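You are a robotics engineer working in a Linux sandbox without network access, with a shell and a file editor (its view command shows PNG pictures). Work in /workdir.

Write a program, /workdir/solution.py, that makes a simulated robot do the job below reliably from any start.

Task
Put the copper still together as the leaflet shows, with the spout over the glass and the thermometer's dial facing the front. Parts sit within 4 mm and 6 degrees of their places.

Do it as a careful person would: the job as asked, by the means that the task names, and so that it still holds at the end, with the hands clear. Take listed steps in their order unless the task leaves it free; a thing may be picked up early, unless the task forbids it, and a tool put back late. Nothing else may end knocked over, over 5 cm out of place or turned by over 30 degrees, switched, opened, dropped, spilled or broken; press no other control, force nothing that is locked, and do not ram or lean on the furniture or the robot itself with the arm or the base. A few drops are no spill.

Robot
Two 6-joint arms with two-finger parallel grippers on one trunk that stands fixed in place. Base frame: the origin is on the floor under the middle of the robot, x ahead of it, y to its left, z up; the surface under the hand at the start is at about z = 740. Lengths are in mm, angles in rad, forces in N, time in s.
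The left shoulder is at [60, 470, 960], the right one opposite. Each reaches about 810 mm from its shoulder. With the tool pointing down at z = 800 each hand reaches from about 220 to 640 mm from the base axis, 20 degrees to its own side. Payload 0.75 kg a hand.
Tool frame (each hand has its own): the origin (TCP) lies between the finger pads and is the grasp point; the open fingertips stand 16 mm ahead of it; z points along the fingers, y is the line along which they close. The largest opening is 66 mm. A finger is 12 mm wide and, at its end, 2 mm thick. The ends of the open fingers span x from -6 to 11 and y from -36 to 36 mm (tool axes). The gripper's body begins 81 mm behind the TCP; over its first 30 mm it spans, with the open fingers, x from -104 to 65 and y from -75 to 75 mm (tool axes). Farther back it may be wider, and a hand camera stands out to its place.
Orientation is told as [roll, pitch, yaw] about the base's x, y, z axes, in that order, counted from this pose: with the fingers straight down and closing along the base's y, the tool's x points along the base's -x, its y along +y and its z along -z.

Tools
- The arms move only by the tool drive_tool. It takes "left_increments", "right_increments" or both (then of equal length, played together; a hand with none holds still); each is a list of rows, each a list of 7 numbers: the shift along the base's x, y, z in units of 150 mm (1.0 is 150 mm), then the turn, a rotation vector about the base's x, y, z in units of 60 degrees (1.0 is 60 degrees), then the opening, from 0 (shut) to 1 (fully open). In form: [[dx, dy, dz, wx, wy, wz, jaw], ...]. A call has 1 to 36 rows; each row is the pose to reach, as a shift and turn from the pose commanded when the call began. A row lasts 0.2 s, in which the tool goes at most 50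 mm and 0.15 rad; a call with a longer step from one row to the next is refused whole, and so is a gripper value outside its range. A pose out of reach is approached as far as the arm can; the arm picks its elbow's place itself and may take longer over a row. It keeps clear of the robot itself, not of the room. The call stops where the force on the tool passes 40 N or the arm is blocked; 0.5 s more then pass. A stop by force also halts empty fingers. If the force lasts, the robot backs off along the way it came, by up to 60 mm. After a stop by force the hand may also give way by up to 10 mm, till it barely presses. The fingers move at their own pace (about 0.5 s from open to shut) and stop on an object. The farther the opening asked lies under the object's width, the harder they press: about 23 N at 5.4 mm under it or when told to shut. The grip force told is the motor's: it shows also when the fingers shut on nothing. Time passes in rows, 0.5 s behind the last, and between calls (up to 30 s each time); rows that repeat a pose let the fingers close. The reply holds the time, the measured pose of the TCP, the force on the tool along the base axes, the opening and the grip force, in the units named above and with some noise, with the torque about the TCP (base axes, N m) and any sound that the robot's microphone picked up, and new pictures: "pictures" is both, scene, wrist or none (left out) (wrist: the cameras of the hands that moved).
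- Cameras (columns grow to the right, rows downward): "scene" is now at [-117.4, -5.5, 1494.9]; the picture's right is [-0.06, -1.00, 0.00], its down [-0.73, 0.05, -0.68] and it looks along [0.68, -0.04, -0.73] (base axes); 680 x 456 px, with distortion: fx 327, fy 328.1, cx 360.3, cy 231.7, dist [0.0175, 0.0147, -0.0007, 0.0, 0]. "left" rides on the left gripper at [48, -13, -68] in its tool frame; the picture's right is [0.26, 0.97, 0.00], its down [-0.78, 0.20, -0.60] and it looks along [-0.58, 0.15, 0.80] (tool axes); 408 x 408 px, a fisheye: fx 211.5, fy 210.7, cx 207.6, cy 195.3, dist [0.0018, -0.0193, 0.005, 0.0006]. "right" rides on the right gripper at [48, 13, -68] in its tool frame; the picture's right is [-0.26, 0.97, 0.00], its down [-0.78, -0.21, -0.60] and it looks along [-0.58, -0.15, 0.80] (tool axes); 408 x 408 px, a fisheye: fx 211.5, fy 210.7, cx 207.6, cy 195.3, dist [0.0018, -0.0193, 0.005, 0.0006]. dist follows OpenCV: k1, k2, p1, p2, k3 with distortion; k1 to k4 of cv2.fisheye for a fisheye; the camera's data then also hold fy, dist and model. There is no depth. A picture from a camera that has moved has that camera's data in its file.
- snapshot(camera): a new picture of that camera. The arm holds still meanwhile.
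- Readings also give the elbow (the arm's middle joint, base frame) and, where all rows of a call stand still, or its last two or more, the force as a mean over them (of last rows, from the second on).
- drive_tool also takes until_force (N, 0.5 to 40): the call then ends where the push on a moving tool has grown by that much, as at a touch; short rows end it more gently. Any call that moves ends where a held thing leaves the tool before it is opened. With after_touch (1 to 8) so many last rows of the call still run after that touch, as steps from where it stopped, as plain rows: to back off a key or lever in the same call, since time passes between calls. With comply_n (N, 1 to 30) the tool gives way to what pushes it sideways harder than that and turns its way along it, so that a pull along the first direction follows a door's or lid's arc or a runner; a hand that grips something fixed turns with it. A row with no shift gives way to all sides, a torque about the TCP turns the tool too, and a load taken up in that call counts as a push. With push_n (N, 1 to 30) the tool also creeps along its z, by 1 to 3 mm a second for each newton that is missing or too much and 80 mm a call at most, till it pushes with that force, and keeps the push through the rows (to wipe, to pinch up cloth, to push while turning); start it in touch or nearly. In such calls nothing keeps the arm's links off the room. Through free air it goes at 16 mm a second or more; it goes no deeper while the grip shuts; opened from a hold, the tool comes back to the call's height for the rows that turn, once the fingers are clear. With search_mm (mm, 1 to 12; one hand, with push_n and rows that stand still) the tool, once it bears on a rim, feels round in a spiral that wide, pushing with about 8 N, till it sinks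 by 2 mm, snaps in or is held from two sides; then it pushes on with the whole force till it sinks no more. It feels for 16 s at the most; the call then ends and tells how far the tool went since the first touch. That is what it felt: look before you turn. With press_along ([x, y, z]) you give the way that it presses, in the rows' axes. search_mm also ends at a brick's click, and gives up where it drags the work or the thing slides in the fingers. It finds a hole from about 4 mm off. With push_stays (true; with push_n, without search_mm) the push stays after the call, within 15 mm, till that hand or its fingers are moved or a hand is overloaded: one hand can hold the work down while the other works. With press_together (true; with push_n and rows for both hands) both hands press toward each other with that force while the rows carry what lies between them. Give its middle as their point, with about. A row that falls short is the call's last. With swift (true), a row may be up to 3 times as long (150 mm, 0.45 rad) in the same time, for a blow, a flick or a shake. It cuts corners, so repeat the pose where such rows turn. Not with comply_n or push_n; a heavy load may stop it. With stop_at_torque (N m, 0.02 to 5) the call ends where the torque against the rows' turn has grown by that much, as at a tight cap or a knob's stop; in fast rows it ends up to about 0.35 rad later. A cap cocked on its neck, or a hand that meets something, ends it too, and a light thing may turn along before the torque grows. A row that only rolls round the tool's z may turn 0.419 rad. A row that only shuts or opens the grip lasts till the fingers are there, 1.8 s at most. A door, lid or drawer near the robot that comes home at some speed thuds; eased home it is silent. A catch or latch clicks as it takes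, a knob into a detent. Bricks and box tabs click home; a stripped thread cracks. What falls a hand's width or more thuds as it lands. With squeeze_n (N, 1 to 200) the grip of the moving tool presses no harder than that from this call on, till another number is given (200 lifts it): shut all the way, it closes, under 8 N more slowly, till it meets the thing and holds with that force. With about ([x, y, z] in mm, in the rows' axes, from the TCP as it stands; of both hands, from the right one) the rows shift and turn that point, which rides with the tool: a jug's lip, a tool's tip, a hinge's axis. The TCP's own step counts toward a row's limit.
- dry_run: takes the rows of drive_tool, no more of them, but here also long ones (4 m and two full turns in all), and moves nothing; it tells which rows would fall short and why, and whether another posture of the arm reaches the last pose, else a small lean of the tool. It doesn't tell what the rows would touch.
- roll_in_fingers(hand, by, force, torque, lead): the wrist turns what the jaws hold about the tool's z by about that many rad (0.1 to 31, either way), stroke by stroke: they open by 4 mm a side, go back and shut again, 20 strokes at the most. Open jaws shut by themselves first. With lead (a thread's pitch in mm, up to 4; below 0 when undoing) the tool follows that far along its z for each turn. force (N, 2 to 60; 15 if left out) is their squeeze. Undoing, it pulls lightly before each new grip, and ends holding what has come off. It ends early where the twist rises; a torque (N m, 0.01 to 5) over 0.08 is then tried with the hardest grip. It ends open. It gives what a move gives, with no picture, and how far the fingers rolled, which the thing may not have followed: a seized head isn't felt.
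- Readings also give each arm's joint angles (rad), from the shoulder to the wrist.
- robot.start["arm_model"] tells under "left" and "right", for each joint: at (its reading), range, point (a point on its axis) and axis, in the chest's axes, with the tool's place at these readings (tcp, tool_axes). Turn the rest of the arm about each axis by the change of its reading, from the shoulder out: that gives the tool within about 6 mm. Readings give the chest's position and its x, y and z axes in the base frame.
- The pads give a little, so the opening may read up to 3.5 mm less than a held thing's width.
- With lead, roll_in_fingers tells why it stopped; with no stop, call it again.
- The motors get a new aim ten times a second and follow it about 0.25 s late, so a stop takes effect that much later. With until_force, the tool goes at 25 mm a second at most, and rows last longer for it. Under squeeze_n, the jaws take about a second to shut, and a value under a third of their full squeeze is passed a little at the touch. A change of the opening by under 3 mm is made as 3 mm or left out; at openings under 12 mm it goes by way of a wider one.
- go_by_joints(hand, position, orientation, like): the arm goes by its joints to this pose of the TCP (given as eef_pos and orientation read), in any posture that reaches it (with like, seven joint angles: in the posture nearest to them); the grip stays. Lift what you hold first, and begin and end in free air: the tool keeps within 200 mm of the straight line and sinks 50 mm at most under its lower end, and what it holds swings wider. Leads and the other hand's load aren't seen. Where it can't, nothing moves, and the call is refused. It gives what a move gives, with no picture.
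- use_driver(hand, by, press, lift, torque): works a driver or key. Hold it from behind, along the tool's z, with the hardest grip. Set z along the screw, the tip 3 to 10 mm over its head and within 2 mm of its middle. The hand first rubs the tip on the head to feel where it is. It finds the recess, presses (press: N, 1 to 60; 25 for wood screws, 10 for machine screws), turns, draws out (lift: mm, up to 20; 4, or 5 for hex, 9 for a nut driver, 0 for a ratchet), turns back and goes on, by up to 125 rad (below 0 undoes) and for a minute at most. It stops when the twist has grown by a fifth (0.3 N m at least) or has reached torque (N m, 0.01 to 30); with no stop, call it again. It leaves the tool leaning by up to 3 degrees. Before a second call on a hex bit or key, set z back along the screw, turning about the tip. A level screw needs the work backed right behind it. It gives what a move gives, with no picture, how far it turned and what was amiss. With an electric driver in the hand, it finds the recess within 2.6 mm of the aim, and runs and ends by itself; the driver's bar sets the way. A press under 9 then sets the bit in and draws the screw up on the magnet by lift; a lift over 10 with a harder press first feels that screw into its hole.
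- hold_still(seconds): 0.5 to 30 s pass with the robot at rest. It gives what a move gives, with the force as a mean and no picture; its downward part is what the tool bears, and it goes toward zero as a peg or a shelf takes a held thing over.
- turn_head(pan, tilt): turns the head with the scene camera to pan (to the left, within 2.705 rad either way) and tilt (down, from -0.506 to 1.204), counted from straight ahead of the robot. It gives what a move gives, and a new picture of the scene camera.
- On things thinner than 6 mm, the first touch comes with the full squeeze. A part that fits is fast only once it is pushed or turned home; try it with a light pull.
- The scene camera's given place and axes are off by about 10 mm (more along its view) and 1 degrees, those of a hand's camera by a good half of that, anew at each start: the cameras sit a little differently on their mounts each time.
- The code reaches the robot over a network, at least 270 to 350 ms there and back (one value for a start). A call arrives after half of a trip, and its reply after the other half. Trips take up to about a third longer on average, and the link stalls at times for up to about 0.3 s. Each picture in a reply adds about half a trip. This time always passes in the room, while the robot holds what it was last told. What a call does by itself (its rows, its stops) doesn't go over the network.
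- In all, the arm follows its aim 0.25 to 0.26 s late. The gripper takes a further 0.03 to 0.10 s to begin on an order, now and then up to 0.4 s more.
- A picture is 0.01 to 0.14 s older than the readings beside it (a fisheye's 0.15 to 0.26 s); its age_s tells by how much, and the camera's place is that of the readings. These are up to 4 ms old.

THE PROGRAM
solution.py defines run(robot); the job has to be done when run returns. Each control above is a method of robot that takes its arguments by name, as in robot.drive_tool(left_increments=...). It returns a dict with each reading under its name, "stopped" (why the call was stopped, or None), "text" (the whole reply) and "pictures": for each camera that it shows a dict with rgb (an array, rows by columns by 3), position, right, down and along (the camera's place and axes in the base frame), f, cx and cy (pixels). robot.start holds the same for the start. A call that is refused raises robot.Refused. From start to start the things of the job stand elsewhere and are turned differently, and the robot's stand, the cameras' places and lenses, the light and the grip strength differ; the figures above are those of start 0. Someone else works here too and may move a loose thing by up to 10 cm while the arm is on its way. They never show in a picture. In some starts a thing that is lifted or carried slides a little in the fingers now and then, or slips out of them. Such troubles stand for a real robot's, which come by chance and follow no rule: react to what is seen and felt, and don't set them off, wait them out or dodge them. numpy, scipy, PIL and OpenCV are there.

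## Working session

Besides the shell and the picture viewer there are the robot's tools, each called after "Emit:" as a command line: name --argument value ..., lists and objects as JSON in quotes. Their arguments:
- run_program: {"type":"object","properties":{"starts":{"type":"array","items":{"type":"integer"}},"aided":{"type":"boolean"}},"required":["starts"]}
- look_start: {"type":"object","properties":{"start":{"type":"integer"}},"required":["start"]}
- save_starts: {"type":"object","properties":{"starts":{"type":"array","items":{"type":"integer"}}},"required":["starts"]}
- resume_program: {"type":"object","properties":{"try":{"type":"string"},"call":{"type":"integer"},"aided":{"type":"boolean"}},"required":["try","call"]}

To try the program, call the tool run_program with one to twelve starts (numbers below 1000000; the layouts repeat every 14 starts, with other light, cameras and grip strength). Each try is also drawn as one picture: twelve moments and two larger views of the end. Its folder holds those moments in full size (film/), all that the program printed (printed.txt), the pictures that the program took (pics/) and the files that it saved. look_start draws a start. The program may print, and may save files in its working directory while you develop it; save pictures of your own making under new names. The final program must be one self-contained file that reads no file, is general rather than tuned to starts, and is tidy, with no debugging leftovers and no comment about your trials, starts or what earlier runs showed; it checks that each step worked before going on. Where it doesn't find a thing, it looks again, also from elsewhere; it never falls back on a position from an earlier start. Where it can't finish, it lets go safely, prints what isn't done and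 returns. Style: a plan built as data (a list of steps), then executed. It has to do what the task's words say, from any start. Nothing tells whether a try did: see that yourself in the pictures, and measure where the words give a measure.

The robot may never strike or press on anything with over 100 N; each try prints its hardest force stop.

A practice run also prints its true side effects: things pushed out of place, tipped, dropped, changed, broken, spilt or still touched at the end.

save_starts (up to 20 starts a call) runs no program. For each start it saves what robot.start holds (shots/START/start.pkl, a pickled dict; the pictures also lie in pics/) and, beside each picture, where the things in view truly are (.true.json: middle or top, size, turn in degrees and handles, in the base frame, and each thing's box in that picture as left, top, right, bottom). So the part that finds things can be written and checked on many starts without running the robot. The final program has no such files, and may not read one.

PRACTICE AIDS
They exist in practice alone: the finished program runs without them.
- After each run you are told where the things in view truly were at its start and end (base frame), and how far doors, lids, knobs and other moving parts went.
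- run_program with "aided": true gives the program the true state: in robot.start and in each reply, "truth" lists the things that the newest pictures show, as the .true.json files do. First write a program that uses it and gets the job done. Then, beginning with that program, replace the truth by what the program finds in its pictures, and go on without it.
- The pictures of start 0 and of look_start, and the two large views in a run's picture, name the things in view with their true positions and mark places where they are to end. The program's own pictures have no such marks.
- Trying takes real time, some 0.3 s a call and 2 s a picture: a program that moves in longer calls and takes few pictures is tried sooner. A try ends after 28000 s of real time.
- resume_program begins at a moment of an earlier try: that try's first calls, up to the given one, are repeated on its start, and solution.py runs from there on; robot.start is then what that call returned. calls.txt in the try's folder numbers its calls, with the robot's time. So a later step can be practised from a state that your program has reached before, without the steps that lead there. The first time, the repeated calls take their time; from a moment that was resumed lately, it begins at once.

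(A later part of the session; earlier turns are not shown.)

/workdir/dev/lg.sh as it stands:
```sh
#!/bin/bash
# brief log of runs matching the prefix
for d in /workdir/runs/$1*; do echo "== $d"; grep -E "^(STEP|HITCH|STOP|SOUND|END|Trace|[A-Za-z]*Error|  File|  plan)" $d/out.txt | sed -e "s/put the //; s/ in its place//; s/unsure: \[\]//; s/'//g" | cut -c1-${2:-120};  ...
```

```bash
cd /workdir/dev && cat g_find.py; sed -n '/^class Fit/,$p' f_track.py
```

```text
# ---------------------------------------------------------------- searching the table

TABLE_DEPTH, TABLE_WIDTH = (235.0, 900.0), 1360
GRID_STEPS = np.stack(np.mgrid[-4:5, -4:5], -1).reshape(-1, 2)
POLL_SHIFTS = np.stack(np.mgrid[-13.5:14:1.5, -13.5:14:1.5, 0:1], -1).reshape(-1, 3)


def likelihood(tones, material):
    distance = np.sum(((tones - TONES[material]) / TONE_SPREADS[material]) ** 2, -1)
    return (1 + distance / 8) ** -5.5 / np.prod(TONE_SPREADS[material])


def table_tone(picture, camera, bodies):
    """The most common tone where the table should show bare."""
    x, y = np.mgrid[250:760:17, -560:561:20].reshape(2, -1)
    points = np.c_[x, y, np.full(len(x), TABLE_Z)]
    pixels = picture.project(carry(inverse(camera), points))
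    bare = picture.inside(pixels, 8) & np.isinf(cast_all(bodies, camera[:3, 3], unit(points - camera[:3, 3]))[0])
    tones = tone(picture.sample(pixels[bare]) if bare.sum() > 20 else picture.rgb[::12, ::12].reshape(-1, 3))
    tones = tones[tones[:, 0] > np.percentile(tones[:, 0], 90) - 1.5]
    return np.median(tones, 0)


def table_corners(picture, camera):
    """The low and the high corner of the table's top."""
    strip = np.array([[350.0, -1000.0], [600.0, 1000.0]])
    bare = (Chart(picture, camera, [], strip, strip, TABLE_Z, 5).bare > 0.05).mean(0)
    low = strip[0, 1] + 5 * np.argmax(np.convolve(bare, np.ones(TABLE_WIDTH // 5), "valid"))
    return np.c_[TABLE_DEPTH, (low + 20, low + TABLE_WIDTH - 20)]


class Chart:
    """A picture laid flat on a level plane, with the odds for each material against what is known to be there."""

    def __init__(self, picture, camera, bodies, table, area, height, cell):
        self.eye, self.corner, self.height, self.cell = camera[:3, 3], area[0], height, cell
        x, y = np.meshgrid(*(np.arange(low, high, cell) for low, high in area.T), indexing="ij")
        self.pixels = picture.project(carry(inverse(camera), np.stack([x, y, np.full(x.shape, height)], -1)))
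        self.tones = tone(picture.sample(self.pixels, cv2.GaussianBlur(picture.rgb, (0, 0), 0.6)))
        self.tones -= table_tone(picture, camera, bodies)
        self.bare = 0.85 * likelihood(self.tones, MATERIAL["table"]) + 0.15 * likelihood(self.tones, MATERIAL["shadow"])
        self.covered = np.zeros(x.shape, bool)
        for shape, place in bodies:
            mask = self.mask(carry(place, shape.faces))
            materials = range(len(LOOKS)) if MATERIAL["paper"] in shape.paint else np.unique(shape.paint)
            self.bare[mask] += 2 * sum(likelihood(self.tones[mask], material) for material in materials)
            self.covered |= mask
        (x0, y0), (x1, y1) = table
        top = np.array([[(x0, y0, TABLE_Z), (x1, y0, TABLE_Z), (x1, y1, TABLE_Z), (x0, y1, TABLE_Z)]])
        self.open = picture.inside(self.pixels) & self.mask(top)

    def cells(self, points):
        scale = (self.eye[2] - self.height) / np.maximum(self.eye[2] - points[..., 2:], 5)
        flat = self.eye[:2] + (points[..., :2] - self.eye[:2]) * scale
        return np.round((flat - self.corner) / self.cell).astype(int)

    def mask(self, faces):
        image = np.zeros(self.bare.shape, np.uint8)
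        for face in self.cells(faces[np.any(faces[..., 2] < self.eye[2] - 5, 1)]):
            cv2.fillConvexPoly(image, face[:, ::-1].astype(np.int32), 1)
        return cv2.dilate(image, np.ones((3, 3))) > 0

    def odds(self, material):
        odds = np.log((likelihood(self.tones, material) + 0.012) / (self.bare + 0.012))
        return np.clip(odds, np.where(self.covered, -0.3, -1), 3) * self.open

    def stamp(self, part, place):
        """The cells that a part covers and the material that shows in each."""
        points = carry(place, part.cloud)
        order = np.argsort(-points[:, 2])
        cells = self.cells(points[order])
        first = np.unique(cells @ [1 << 16, 1], return_index=True)[1]
        return cells[first], part.paint[order[first]]

    def blurred(self, image, radius):
        return cv2.GaussianBlur(image, (0, 0), radius / self.cell)

    def roundness(self, picture):
        """How much edges of all directions gather round each cell."""
        free = self.open & ~self.covered
        layers = [picture.sample(self.pixels, cv2.GaussianBlur(layer.astype(np.float32), (0, 0), 1))[..., 0] for layer in picture.ridges]
        return np.min([self.blurred((layer - np.sum(layer * free) / (free.sum() + 1)) * free, 10) for layer in layers], 0)

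    def spots(self, heat, radius, count, refuted):
        """The hottest places, about that far apart, but for those that are known to be wrong."""
        found = []
        for i, j in self.cells(np.reshape(refuted, (-1, 3))):
            cv2.circle(heat, (int(j), int(i)), int(radius / self.cell), 0, -1)
        while len(found) < count and heat.max() > 0:
            i, j = np.unravel_index(np.argmax(heat), heat.shape)
            found.append(self.corner + self.cell * np.array([i, j]))
            cv2.circle(heat, (int(j), int(i)), int(1.2 * radius / self.cell), 0, -1)
        return found


class Search:
    """Scores poses of a part on the table by how well its colours fit a picture."""

    def __init__(self, picture, camera, bodies, table, part, area, height):
        self.part, self.radius = part, part.shape.radius
        self.chart = Chart(picture, camera, bodies, table, area + [[-self.radius], [self.radius]],
                           height, np.clip(self.radius / 25, 1.5, 5.0))
        self.odds = np.zeros((len(LOOKS), *self.chart.open.shape), np.float32)
        for material in np.unique(part.paint):
            self.odds[material] = self.chart.odds(material)

    def slide(self, place, reach):
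        """The best score and pose within about `reach` mm of a pose."""
        cells, paint = self.chart.stamp(self.part, place)
        steps = GRID_STEPS * round(reach / self.chart.cell / 4 + 0.49)
        some = slice(None, None, len(cells) // 400 + 1 if reach else 1)
        at = np.clip(cells[some] + steps[:None if reach else 1, None], 0, np.array(self.chart.open.shape) - 1)
        scores = self.odds[paint[some], at[..., 0], at[..., 1]].mean(1) * len(cells) * self.chart.cell ** 2
        return scores.max(), shifted(place, (*steps[np.argmax(scores)] * self.chart.cell, 0))

    def candidates(self, rests, count, refuted):
        """Scores and poses, the best first, from the likeliest few spots."""
        odds, found = np.clip(self.odds[np.unique(self.part.paint)].max(0), -0.1, 3), []
        heat = self.chart.blurred(odds, 0.45 * self.radius) - 0.8 * self.chart.blurred(odds, 1.2 * self.radius)
        for spot, rest in itertools.product(self.chart.spots(heat, self.radius, count, refuted), rests):
            places = [swivelled(rest, turn) for turn in self.part.turns(rest, 12)]
            places = [shifted(place, (*(spot - carry(place, self.part.shape.centre)[:2]), 0)) for place in places]
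            found += peaks([self.slide(self.slide(place, self.radius / 2)[1], self.chart.cell) for place in places])
        return sorted(found, key=lambda trial: -trial[0])

    def spins(self, place):
        """The best scores and poses when the part is turned on its spot."""
        return peaks([self.slide(swivelled(place, turn), 0) for turn in self.part.turns(place, 12)])


def peaks(trials):
    scores = np.array([score for score, _ in trials])
    tops = np.flatnonzero((scores >= np.roll(scores, 1)) & (scores >= np.roll(scores, -1)))
    return [trials[k] for k in tops[np.argsort(-scores[tops])[:2]]]


def votes(picture, shape, place):
    """How well the edges in a picture bear out a shape at each of the POLL_SHIFTS from a pose."""
    edges = Edges(picture, picture.camera, shape, place, [*picture.others, (shape, place)], 400)
    middles = picture.project(carry(inverse(picture.camera), place[:3, 3] + np.r_[POLL_SHIFTS, [(0, 0, 0)]]))
    return np.sum(picture.ridge(edges.pixels + (middles[:-1] - middles[-1])[:, None], edges.normal) - 0.33, 1)


def poll(pictures, part, starts, obstacles):
    """The free pose near one of the starts, turned any way, that several pictures bear out best;
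    its votes, and those of its best rival."""
    core = 0.7 * part.coarse[part.coarse[:, 2] > -17]

    def tally(places):
        counts = np.array([sum(votes(picture, part.shape, place) for picture in pictures)
                           - 1000 * (room_at(carry(place, core) + POLL_SHIFTS[:, None], 0, obstacles) < 1.5) for place in places])
        return counts.max(1), np.array([shifted(place, POLL_SHIFTS[k]) for place, k in zip(places, counts.argmax(1))])

    counts, places = tally([swivelled(place, turn) for place in starts for turn in part.turns(place, 24)])
    finer = tally([swivelled(place, turn * DEG) for place in places[np.argsort(-counts)[:8]] for turn in (-8, 8)])
    counts, places = np.r_[counts, finer[0]], np.r_[places, finer[1]]
    best = places[np.argmax(counts)]
    far, turn = np.array([gap(best, part.likest(place, best)) for place in places]).T
    return best, counts.max(), np.max(counts[(far > 8) | (turn > 45 * DEG)], initial=0)
class Fit:
    """The pose at which a shape's edges best agree with a picture, given where it is expected."""

    def __init__(self, picture, camera, shape, others, expected, cov, start=None):
        self.place, self.support, self.count, self.surprise = expected if start is None else start, 0.0, 0, 0.0
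        cov = cov + FIT_ERROR
        prior = np.linalg.inv(cov)
        roam = cov if start is None else np.linalg.inv(prior + np.linalg.inv(variance(5, 5)))
        for _ in range(4):
            edges = Edges(picture, camera, shape, self.place, [*others, (shape, self.place)])
            if len(edges) < 14:
                self.support, self.count = 0.0, 0
                return
            lever = np.c_[edges.pull, np.cross(edges.points - self.place[:3, 3], edges.pull)]
            rows = (lever.reshape(-1, 3) @ self.place[:3, :3]).reshape(-1, 6)
            reach = int(np.clip(3 * np.percentile(np.sum(rows @ roam * rows, 1), 85) ** 0.5, 3, 26))
            edges.search(picture, reach)
            mean = untwist(inverse(self.place) @ expected)
            width = max(reach / 7, 1.5)
            starts = self.best_starts(edges, rows, roam, width) if reach > 4 else [np.zeros(6)]
            _, step, shift, weight, pull = max((self.settle(edges, rows, mean, prior, s, width) for s in starts),
                                               key=lambda result: result[0])
            self.at = self.place  # DEV
            self.place, self.weight, self.pull = self.place @ twist(step), weight, pull - weight @ step
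            borne_out = edges.support(shift, 1.0)
            self.support, self.count = borne_out.mean(), len(edges)
            self.shows_turn = np.sum(rows[:, 5] ** 2 * (borne_out - GOOD_SUPPORT)) > 60
            self.surprise = np.sqrt((step - mean) @ prior @ (step - mean))
            self.edges = edges  # DEV
            if np.percentile(np.abs(shift), 90) < 1.5:
                return
            roam = np.linalg.inv(prior + weight / 30)

    @staticmethod
    def best_starts(edges, rows, roam, width):
        trials = TRIAL_STARTS @ np.linalg.cholesky(roam).T
        some = slice(None, None, len(edges) // 70 + 1)
        scores = edges.support(trials @ rows[some].T, 1.3 * width, some).mean(1)
        return [trials[0], *trials[np.argsort(-scores)[:4]]]

    @staticmethod
    def settle(edges, rows, mean, prior, start, width):
        """Pairs edges and solves in turn. Two more unknowns let the outline swell by size and by glare."""
        rows = np.c_[rows, 0.2 * np.linalg.norm(edges.pull, axis=1), 0.15 * np.clip(edges.contrast[:, 0], -1, 1)]
        step, firm = np.r_[start, 0, 0], np.eye(8)
        firm[:6, :6] = prior
        for width in np.geomspace(1.3 * width, 0.9, 7):
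            offset, trust = edges.pair(rows @ step, width)
            weighted = rows * (trust / (2 + 4 * width ** 2))[:, None]
            weight, pull = weighted.T @ rows, weighted.T @ offset
            step = np.linalg.solve(weight + firm, pull + np.r_[prior @ mean, 0, 0])
        shift, stray = rows @ step, step[:6] - mean
        score = edges.support(shift, 1.2).sum() / 3 - stray @ prior @ stray / 2
        spare = weight[:6, 6:] @ np.linalg.inv(weight[6:, 6:] + np.eye(2))
        return score, step[:6], shift, weight[:6, :6] - spare @ weight[6:, :6], pull[:6] - spare @ pull[6:]
```

```bash
cd /workdir/dev && ./lg.sh 018_start52 100 | tail -n +17 | head -24; awk '/plan thermometer/{f=1} f' ../runs/018_start52/out.txt | grep -vE "^   #" | cut -c1-190 | head -40
```

```text
STEP c151 t406 head unsure: [head]
  plan head: left cost 0.2 (direct 0.2) width 21 swivel 0 tilt 16
STEP c179 t469 glass 
  plan glass: right cost 4.7 (direct 4.7) width 7.0 swivel 0 tilt 40
STEP c200 t518 bucket 
  plan bucket: right cost 1.0 (direct 1.0) width 21.2 swivel 0 tilt 32
STEP c222 t558 pipe 
  plan pipe: right cost 1.5 (direct 1.5) width 13.3 swivel 0 tilt 24
STEP c243 t596 thermometer 
  plan thermometer: right cost 9.7 (direct inf) width 33.4 swivel 0 tilt 24
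STEP c271 t659 thermometer 
  plan thermometer: right cost 1.4 (direct 1.4) width 11.4 swivel 0 tilt 40
STEP c340 t923 pipe unsure: [pipe, thermometer]
  plan pipe: left cost inf (direct inf) width 11.9 swivel 0 tilt 90
HITCH no hand can move the pipe
STEP c363 t1077 pipe unsure: [pipe]
  plan pipe: left cost inf (direct inf) width 11.9 swivel 0 tilt 90
HITCH no hand can move the pipe
STEP c367 t1117 pipe unsure: [pipe]
  plan pipe: left cost inf (direct inf) width 11.9 swivel 0 tilt 105
HITCH no hand can move the pipe
STEP c371 t1167 pipe unsure: [pipe]
  plan pipe: left cost inf (direct inf) width 11.9 swivel 0 tilt 105
HITCH no hand can move the pipe
  plan thermometer: right cost 9.7 (direct inf) width 33.4 swivel 0 tilt 24
      dial marks 0.015 size 0.87 side 1.0 odds 6.0 true: back
    approach 28: off 49.4 mm 0.2 deg [ -2.1  -0.2 -49.4]
      jump thermometer 0.72 0.8 -> 0.87 [-0.8  4.7  0.7 -4.1 -0.8  0.7]
      dial marks 0.020 size 1.76 side 1.0 odds 7.5 true: back
    approach 0: off 26.8 mm 3.9 deg [ -1.3   5.5 -26.2]
      dial marks 0.033 size 2.83 side 1.0 odds 8.7 true: back
    approach 0: off 1.7 mm 0.7 deg [ 0.3 -0.6 -1.6]
    closed: width 32.5 of 33.4, grip off [-0.4  0.  -1.   0.1  0.7  0.2]
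      dial marks 0.054 size 2.82 side 1.0 odds 8.9 true: back
  to base [-55.   0. 280.] 90
      jump thermometer 0.75 0.7 -> 0.85 [-0.4 -2.7  1.1  0.4  0.   1.1]
      dial marks 0.046 size 2.65 side 1.0 odds 9.4 true: back
      dial marks 0.050 size 2.64 side 1.0 odds 9.8 true: back
    to 19 [ 0. -0.  0.] off [-0.1  1.  17.1] [0.5, 1.9, 2.7] true [-56.   0. 296.] yaw 88 tilt 4
      dial marks 0.065 size 2.64 side 1.0 odds 9.6 true: back
    to 7 [ 0. -0.  0.] off [ 0.4 -0.3 12.8] [0.3, 2.7, 7.0] true [-55.  -1. 291.] yaw 87 tilt 3
      dial marks 0.070 size 2.65 side 1.0 odds 9.3 true: back
    to 19 [ 0. -0.  0.] off [ 0.2 -1.4 17.8] [-1.6, -8.9, -0.7] true [-55.  -2. 297.] yaw 84 tilt 2
      jump thermometer 0.65 0.2 -> 0.73 [ 0.4  1.2 -0.3  0.5  0.   4.1]
      dial marks 0.061 size 2.68 side 1.0 odds 9.3 true: back
    to 7 [ 0. -0.  0.] off [-1.9  0.5  5.4] [0.5, 2.2, 3.3] true [-55.  -1. 285.] yaw 84 tilt 2
      dial marks 0.035 size 2.69 side 1.0 odds 10.3 true: back
    to -3.0 [0. 0. 0.] off [-1.8  0.8 -0.5] [-1.4, 3.0, 5.6] true [-54.   0. 280.] yaw 80 tilt 3
      dial marks 0.017 size 1.49 side 1.0 odds 11.8 true: back
    released true [-56.  -1. 280.] yaw 80 tilt 6
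STEP c271 t659 put the thermometer in its place unsure: []
    confirm thermometer: seen True moved 2.0 5.5 settled False [4.1 2.  0.8] yaw 3.9 tilt 1.7/6
    confirm thermometer: seen True moved 2.6 0.8 settled False [ 3.6  2.5 -1.6] yaw 3.2 tilt 2.1/6
      jump thermometer 0.47 2.7 -> 0.69 [-1.   1.8  2.  -3.8  0.  -6.7]
    confirm thermometer: seen True moved 2.8 7.7 settled False [2.3 1.6 0.3] yaw -3.4 tilt 6.0/6
      dial marks 0.020 size 0.83 side 1.0 odds 13.3 true: back
    confirm thermometer: seen True moved 1.4 0.4 settled False [ 2.7  2.5 -0.6] yaw -3.2 tilt 6.3/6
      jump thermometer 0.45 1.1 -> 0.61 [ 1.3 -0.7  1.  -1.4  0.   3.3]
    confirm thermometer: seen True moved 1.8 3.6 settled False [3.8 3.6 0.4] yaw 0.1 tilt 7.7/6
      dial marks 0.072 size 0.52 side -1.0 odds 13.7 true: dial
    confirm thermometer: seen True moved 1.3 1.4 settled False [3.2 2.3 0. ] yaw 0.4 tilt 8.1/6
      dial marks 0.013 size 0.81 side 1.0 odds 15.2 true: back
    confirm thermometer: seen True moved 0.2 0.2 settled False [3.2 2.1 0. ] yaw 0.5 tilt 8.3/6
      dial marks 0.016 size 0.66 side 1.0 odds 16.7 true: back
```

```bash
cd /workdir/dev && awk '/plan thermometer: right cost 1.4/{f=1} f' ../runs/018_start52/out.txt | grep -vE "dial marks" | cut -c1-170 | head -52
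```

```text
  plan thermometer: right cost 1.4 (direct 1.4) width 11.4 swivel 0 tilt 40
   #123 c322 r righ 0.82/0.5 pipe 0.84/0.4 base 0.57/0.7 buck 0.68/0.4~ ther 0.84/0.7 pot 0.60/0.2 head 0.67/0.2 thermometer [1.9 2.3 0.1] yaw -0.7 tilt 7.6/6
    approach 28: off 54.1 mm 0.7 deg [ -1.1  -0.7 -54.1]
   #124 c324 r righ 0.85/0.4 pipe 0.85/0.4 base 0.51/0.5 buck 0.69/0.2~ ther 0.80/0.5 head 0.64/0.4 pot 0.56/0.3 thermometer [1.9 2.3 0.1] yaw -0.9 tilt 7.6/6
    approach 0: off 27.0 mm 0.4 deg [  0.8  -0.3 -27. ]
   #125 c326 r righ 0.87/0.4 pipe 0.85/0.4 base 0.56/0.1 ther 0.62/0.8 buck 0.71/0.2~ head 0.55/0.5 pot 0.66/0.5 thermometer [1.9 2.3 0.1] yaw -0.9 tilt 7.4/6
    approach 0: off 1.5 mm 0.4 deg [ 0.4 -1.  -1. ]
    closed: width 10.9 of 11.4, grip off [-1.3  0.  -0.2  0.2  0.2 -0.3]
   #126 c329 r ther 0.51/0.8 PIPE! 0.09/1.3 buck 0.75/0.2~ base 0.61/0.1 head 0.78/0.3 thermometer [1.2 1.1 0.9] yaw -1.6 tilt 8.0/6
  to base [-55.   0. 280.] 0
      jump thermometer 0.48 1.1 -> 0.57 [ 2.8 -0.2 -1.1  1.6  0.8  2. ]
   #127 c331 r ther 0.57/0.8 PIPE! 0.18/0.4 base 0.56/0.3 BUCK! 0.26/0.7 hold 0.63/0.5 thermometer [ 2.4  3.4 -0.4] yaw 1.6 tilt 4.2/2
   #128 c333 r ther 0.50/0.6 PIPE! 0.12/0.4 base 0.50/0.3 BUCK! 0.31/0.6 hold 0.63/0.3 head 0.71/0.5 pot 0.51/0.1~ thermometer [ 2.9  3.  -1. ] yaw 0.1 tilt 2.4/0
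    to 19 [ 0. -0. -0.] off [ 0.2 -0.1 16.8] [1.3, 3.0, 1.9] true [-54.  -1. 298.] yaw -1 tilt 0
      jump thermometer 0.66 0.5 -> 0.79 [-1.8  0.3  0.8 -0.2 -0.  -2.1]
   #129 c335 r ther 0.79/0.6 PIPE! 0.12/0.8 base 0.44/0.3~ buck 0.40/0.6~ hold 0.65/0.6 head 0.69/0.6 pot 0.60/0.4 thermometer [ 0.6  3.1 -0.6] yaw -1.6 tilt 3.1/1
    to 7 [ 0. -0. -0.] off [-1.2 -0.8  6.2] [5.7, 13.4, 2.5] true [-53.  -2. 287.] yaw -1 tilt 1
      jump thermometer 0.67 0.5 -> 0.78 [-0.9  0.2  0.4 -0.1 -0.1 -0. ]
   #130 c337 r ther 0.78/0.2 PIPE! 0.13/0.6 base 0.42/0.2 buck 0.42/0.6~ hold 0.66/0.5 head 0.76/0.5 pot 0.60/0.2 thermometer [ 0.6  3.8 -0.2] yaw -1.4 tilt 2.9/1
    to -3.0 [ 2. -0. -0.] off [ 2.6 -1.1 -4.6] [5.5, 13.4, 2.8] true [-49.  -3. 276.] yaw 1 tilt 1
   #131 c340 r righ 0.90/0.5 PIPE! 0.11/1.1 base 0.65/0.3 buck 0.74/0.3~ hold 0.77/0.2 THER! 0.27/1.0 head 0.67/0.9 thermometer [-60.6 156.1 265.3] yaw -44.5 tilt 3.0/90
    released true [  17.9 -161.1    6.5] yaw -136 tilt 90
STEP c340 t923 put the pipe in its place unsure: ['pipe', 'thermometer']
   #132 c343 r righ 0.88/0.4 PIPE! 0.20/1.4 base 0.61/0.3 buck 0.62/0.4~ hold 0.73/0.1 THER! 0.15/0.9 pot 0.44/0.2 head 0.57/0.8 pipe [ 20.9  55.1 190.1] yaw 89.3 tilt 0.
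    confirm pipe: seen True moved 337.7 117.3 settled False [152.2 331.1 190.3] yaw -164.1 tilt 62.6/77
   #133 c346 l left 0.85/0.4 PIPE! 0.06/2.3 base 0.60/0.3 buck 0.64/0.5 pot 0.72/0.4 TRIV! 0.17/0.2 pipe [152.2 331.1 190.2] yaw -164.2 tilt 62.6/77
    confirm pipe: seen False moved 0.1 0.0 settled False [152.2 331.1 190.2] yaw -164.2 tilt 62.6/77
   #134 c348 l left 0.80/0.4 PIPE! 0.13/2.7 base 0.65/0.4 hold 0.54/0.4 buck 0.67/0.6 pot 0.58/0.2 TRIV! 0.22/0.1 pipe [152.2 331.1 190.2] yaw -164.1 tilt 62.6/77
    confirm pipe: seen False moved 0.0 0.0 settled False [152.2 331.1 190.2] yaw -164.1 tilt 62.6/77
   #135 c350 l left 0.86/0.2 base 0.77/1.0 buck 0.66/0.3 pot 0.78/0.5 triv 0.36/0.4~ head 0.72/1.4 glas 0.66/0.9 THER! 0.10/0.7
   #136 c353 r righ 0.81/0.6 base 0.78/0.5 pot 0.78/0.8 pipe 0.50/2.0 buck 0.69/0.9 TRIV! 0.29/0.4 head 0.80/1.1 hold 0.69/0.4 glas 0.42/0.3 pipe [  1.    4.1 -11.9] yaw 
    confirm pipe: seen True moved 4.2 0.4 settled True [  1.    4.1 -11.9] yaw 1.3 tilt 90.0/77
   #137 c355 r righ 0.89/0.4 base 0.71/0.4 buck 0.66/0.6~ pot 0.52/0.5 head 0.60/0.7 THER! 0.12/1.1 thermometer [-61.1 156.2 265.2] yaw -44.4 tilt 2.9/90
      poll 1 views 13/13 [ 75.4 241.1   6.6] yaw 4.0 tilt 62.7/90
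    confirm thermometer: seen True moved 312.1 76.2 settled False [ 76.6 240.1   6.7] yaw 2.3 tilt 62.7/90
   #138 c358 l left 0.93/0.4 base 0.73/0.6 buck 0.50/0.5 PIPE! 0.06/0.8 THER! 0.19/1.4 glas 0.59/1.3 triv 0.46/0.8 thermometer [ 76.5 240.1   6.7] yaw 2.3 tilt 62.7/90
      poll 2 views 1/1 [ 33.9 154.7   3.1] yaw 137.3 tilt 90.0/90
    confirm thermometer: seen True moved 213.2 104.1 settled False [-10.3  58.9  19.8] yaw 34.9 tilt 40.7/90
   #139 c361 r righ 0.82/0.4 base 0.67/0.5 hold 0.72/0.6 pot 0.85/0.6 pipe 0.53/0.4 buck 0.70/0.8 triv 0.40/0.4 THER! 0.24/1.7 thermometer [-10.3  58.9  19.8] yaw 34.9 ti
      poll 3 views 28/20 [ 3.1  3.5 -0.4] yaw 176.0 tilt 90.0/90
    confirm thermometer: seen True moved 52.7 127.8 settled True [ 2.9  3.1 -1.1] yaw 0.2 tilt 93.4/90
   #140 c363 r righ 0.84/0.5 base 0.75/0.2 hold 0.68/0.3 PIPE! 0.27/0.8 buck 0.68/0.6 pot 0.61/0.5 TRIV! 0.26/0.3 head 0.67/0.3 ther 0.63/1.3 thermometer [1.8 2.7 0.3] ya
      poll 4 views 41/22 [1.8 2.7 0.3] yaw 0.0 tilt 92.8/90
    confirm thermometer: seen True moved 1.9 0.5 settled True [1.8 2.7 0.3] yaw 0.0 tilt 92.8/90
  plan pipe: left cost inf (direct inf) width 11.9 swivel 0 tilt 90
HITCH no hand can move the pipe
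STEP c363 t1077 put the pipe in its place unsure: ['pipe']
   #141 c365 r righ 0.74/0.4 base 0.69/0.5 buck 0.70/0.7 pot 0.61/0.7 pipe 0.46/0.8 TRIV! 0.22/0.1 head 0.70/0.9 glas 0.53/0.3 pipe [  1.4   4.8 -12. ] yaw 1.2 tilt 90.0/
    confirm pipe: seen False moved 0.3 0.1 settled False [  1.4   4.8 -12. ] yaw 1.2 tilt 90.0/77
   #142 c367 r righ 0.86/0.7 base 0.76/0.5 pot 0.65/0.7 pipe 0.53/0.7 triv 0.50/0.4 buck 0.81/1.0 head 0.74/1.3 hold 0.51/0.6 ther 0.58/1.1 glas 0.34/0.4 pipe [  1.6   4.
    confirm pipe: seen True moved 0.2 0.2 settled True [  1.6   4.7 -11.9] yaw 1.0 tilt 89.9/77
  check pipe 173.1 -166.7 mm tilt 90.0 turn -86.8 true [-33. -52. -26.] yaw -88 tilt 77
```

```bash
cd /workdir/dev && for s in 44 64 55; do echo == $s; tail -9 ../runs/018_start$s/out.txt | head -8 | sed 's/  check //' | cut -c1-100; awk '/plan thermometer/{f=1} f' ../runs/018_start$s/out.txt | grep -E "^    (to|released)" | cut -c1-120; done; awk '/plan bucket/{f=1} f' ../runs/018_start64/out.txt | grep -E "^ +(to|released|check|plan)" | cut -c1-120 | head -14
```

```text
== 44
burner 0.4 0.2 mm tilt 0.6 turn -0.0 true [-85.   -1.   16.5] yaw 41 tilt 0
trivet 0.9 0.1 mm tilt 0.4 turn 0.3 true [-83.   -0.2   8.5] yaw 120 tilt 0
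pot 1.9 0.1 mm tilt 0.3 turn -0.9 true [-83.    1.   58.5] yaw -1 tilt 0
head 0.6 0.3 mm tilt 0.3 turn 0.0 true [-83.    0.  134.5] yaw -49 tilt 0
glass 0.6 0.5 mm tilt 0.1 turn 0.0 true [132.    2.   16.5] yaw -146 tilt 0
bucket 0.4 -0.2 mm tilt 0.2 turn -0.2 true [55.5  1.  72.5] yaw 0 tilt 0
pipe 0.8 0.7 mm tilt 0.2 turn -0.6 true [-14.   1. 164.] yaw 0 tilt 0
thermometer 0.6 -0.1 mm tilt 0.5 turn -2.0 true [-53.   1. 280.] yaw 1 tilt 0
    to 19 [ 0.  0. -0.] off [ 1.2  1.1 17.7] [12.5, 10.4, 4.9] true [-53.   2. 297.] yaw 1 tilt 1
    to 7 [ 0.  0. -0.] off [0.5 0.5 6.8] [12.3, 9.7, 5.0] true [-54.   1. 287.] yaw 1 tilt 1
    to -3.0 [0. 0. 0.] off [ 0.3  0.2 -0.4] [10.9, 9.4, 5.1] true [-53.   1. 280.] yaw 1 tilt 1
    released true [-53.   1. 280.] yaw 1 tilt 0
== 64
burner 1.3 0.2 mm tilt 0.6 turn -0.0 true [-84.   -0.9  16.5] yaw 102 tilt 0
trivet 0.6 0.1 mm tilt 0.3 turn 0.1 true [-85.1  -1.5   8.5] yaw 0 tilt 0
pot 1.9 -0.3 mm tilt 0.2 turn 0.4 true [-84.1   0.1  58.5] yaw 1 tilt 0
head 0.5 0.8 mm tilt 0.2 turn 0.0 true [-85.1   1.  134.5] yaw -146 tilt 0
glass 0.1 0.7 mm tilt 0.3 turn -0.0 true [131.1   0.6  16.5] yaw -79 tilt 0
bucket 0.8 -0.1 mm tilt 0.3 turn 0.0 true [55.5  0.7 72.5] yaw 0 tilt 0
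pipe 1.0 0.6 mm tilt 0.4 turn -0.6 true [-15.    0.5 164. ] yaw 0 tilt 0
thermometer 1.9 -0.1 mm tilt 3.1 turn -1.6 true [-53.1   1.1 280. ] yaw -1 tilt 6
    to 19 [ 0. -0. -0.] off [-0.5 -1.2 17.8] [3.5, 13.3, 3.5] true [-54.   -0.9 297. ] yaw 0 tilt 3
    to 7 [ 0. -0. -0.] off [ 3.  -1.3  4.7] [3.5, 13.3, 3.5] true [-53.    0.1 286. ] yaw 0 tilt 4
    to -3.0 [ 2.  -0.1 -0. ] off [ 2.8 -1.2 -0.1] [3.6, 9.6, 2.4] true [-55.1   1.1 282. ] yaw -1 tilt 2
    released true [-53.1   1.1 280. ] yaw -1 tilt 6
== 55
burner 1.5 0.2 mm tilt 0.2 turn -0.0 true [-85.8   0.1  16.5] yaw -139 tilt 0
trivet 1.0 -0.0 mm tilt 0.1 turn 0.0 true [-85.6   0.2   8.5] yaw -120 tilt 0
pot 0.4 -0.1 mm tilt 0.3 turn -0.0 true [-85.7  -0.9  58.5] yaw 0 tilt 0
head 0.6 -0.1 mm tilt 0.3 turn -0.0 true [-85.6  -1.9 134.5] yaw -75 tilt 0
glass 0.5 0.9 mm tilt 1.0 turn 0.0 true [131.2   0.3  16.5] yaw -114 tilt 0
bucket 1.2 0.0 mm tilt 0.2 turn 0.0 true [54.3 -0.6 72.5] yaw 0 tilt 0
pipe 0.7 0.8 mm tilt 0.2 turn 0.2 true [-17.   -1.4 164. ] yaw 0 tilt 0
thermometer 1.0 -0.1 mm tilt 3.2 turn 1.2 true [-55.3  -1.7 280. ] yaw 1 tilt 2
    to 19 [ 0.  0. -0.] off [ 0.9 -0.7 22. ] [6.1, 9.2, 2.1] true [-55.4  -0.7 301. ] yaw 1 tilt 2
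    to 7 [ 0.  0. -0.] off [0.2 0.  6.2] [0.8, -0.5, 3.8] true [-56.3  -1.9 285. ] yaw 1 tilt 2
    to -3.0 [-0.3 -2.  -0. ] off [-0.2 -1.7  1. ] [6.1, 7.3, 3.1] true [-55.3  -1.7 280. ] yaw 1 tilt 2
    released true [-55.3  -1.7 280. ] yaw 1 tilt 2
  plan bucket: right cost 0.3 (direct 0.3) width 21.2 swivel 0 tilt 16
  to base [55.1  0.  72.6] 0
    to 12 [-0. -0. -0.] off [-2.2 -2.   9. ] [-9.7, -11.5, -5.1] true [53.6 -1.4 81.5] yaw 0 tilt 1
    to 12 [-0. -0. -0.] off [-2.  -3.1  8.8] [-9.4, -12.0, -4.7] true [53.6 -2.4 80.5] yaw 0 tilt 1
    to 12 [-0. -0. -0.] off [-0.4 -0.5  9.3] [1.3, 0.3, -0.9] true [54.6 -0.4 81.5] yaw 0 tilt 0
    to -3.0 [ 0. -0.  0.] off [ 0.8 -0.5  0.2] [10.1, 12.7, 0.7] true [54.8 -0.9 72.5] yaw -7 tilt 0
    released true [54.8  0.1 72.5] yaw -7 tilt 0
  check bucket 1.2 -0.5 mm tilt 0.5 turn -8.0 true [54.8  0.1 72.5] yaw -7 tilt 0
  plan bucket: left cost 0.2 (direct 0.2) width 21.2 swivel 0 tilt 8
  to base [55.1  0.  72.6] 0
    to 12 [-0.  0. -0.] off [-3.2  1.3  9.5] [1.6, -2.0, 0.3] true [52.5  1.2 81.5] yaw 1 tilt 1
    to 12 [-0.  0. -0.] off [-1.5 -0.1 10.1] [-8.6, 9.7, -3.1] true [53.6 -0.4 82.5] yaw 0 tilt 1
    to -3.0 [0. 0. 0.] off [ 0.2  1.  -0.4] [3.4, -5.9, 12.7] true [55.5  0.7 72.5] yaw 0 tilt 0
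    released true [55.5  0.7 72.5] yaw 0 tilt 0
```

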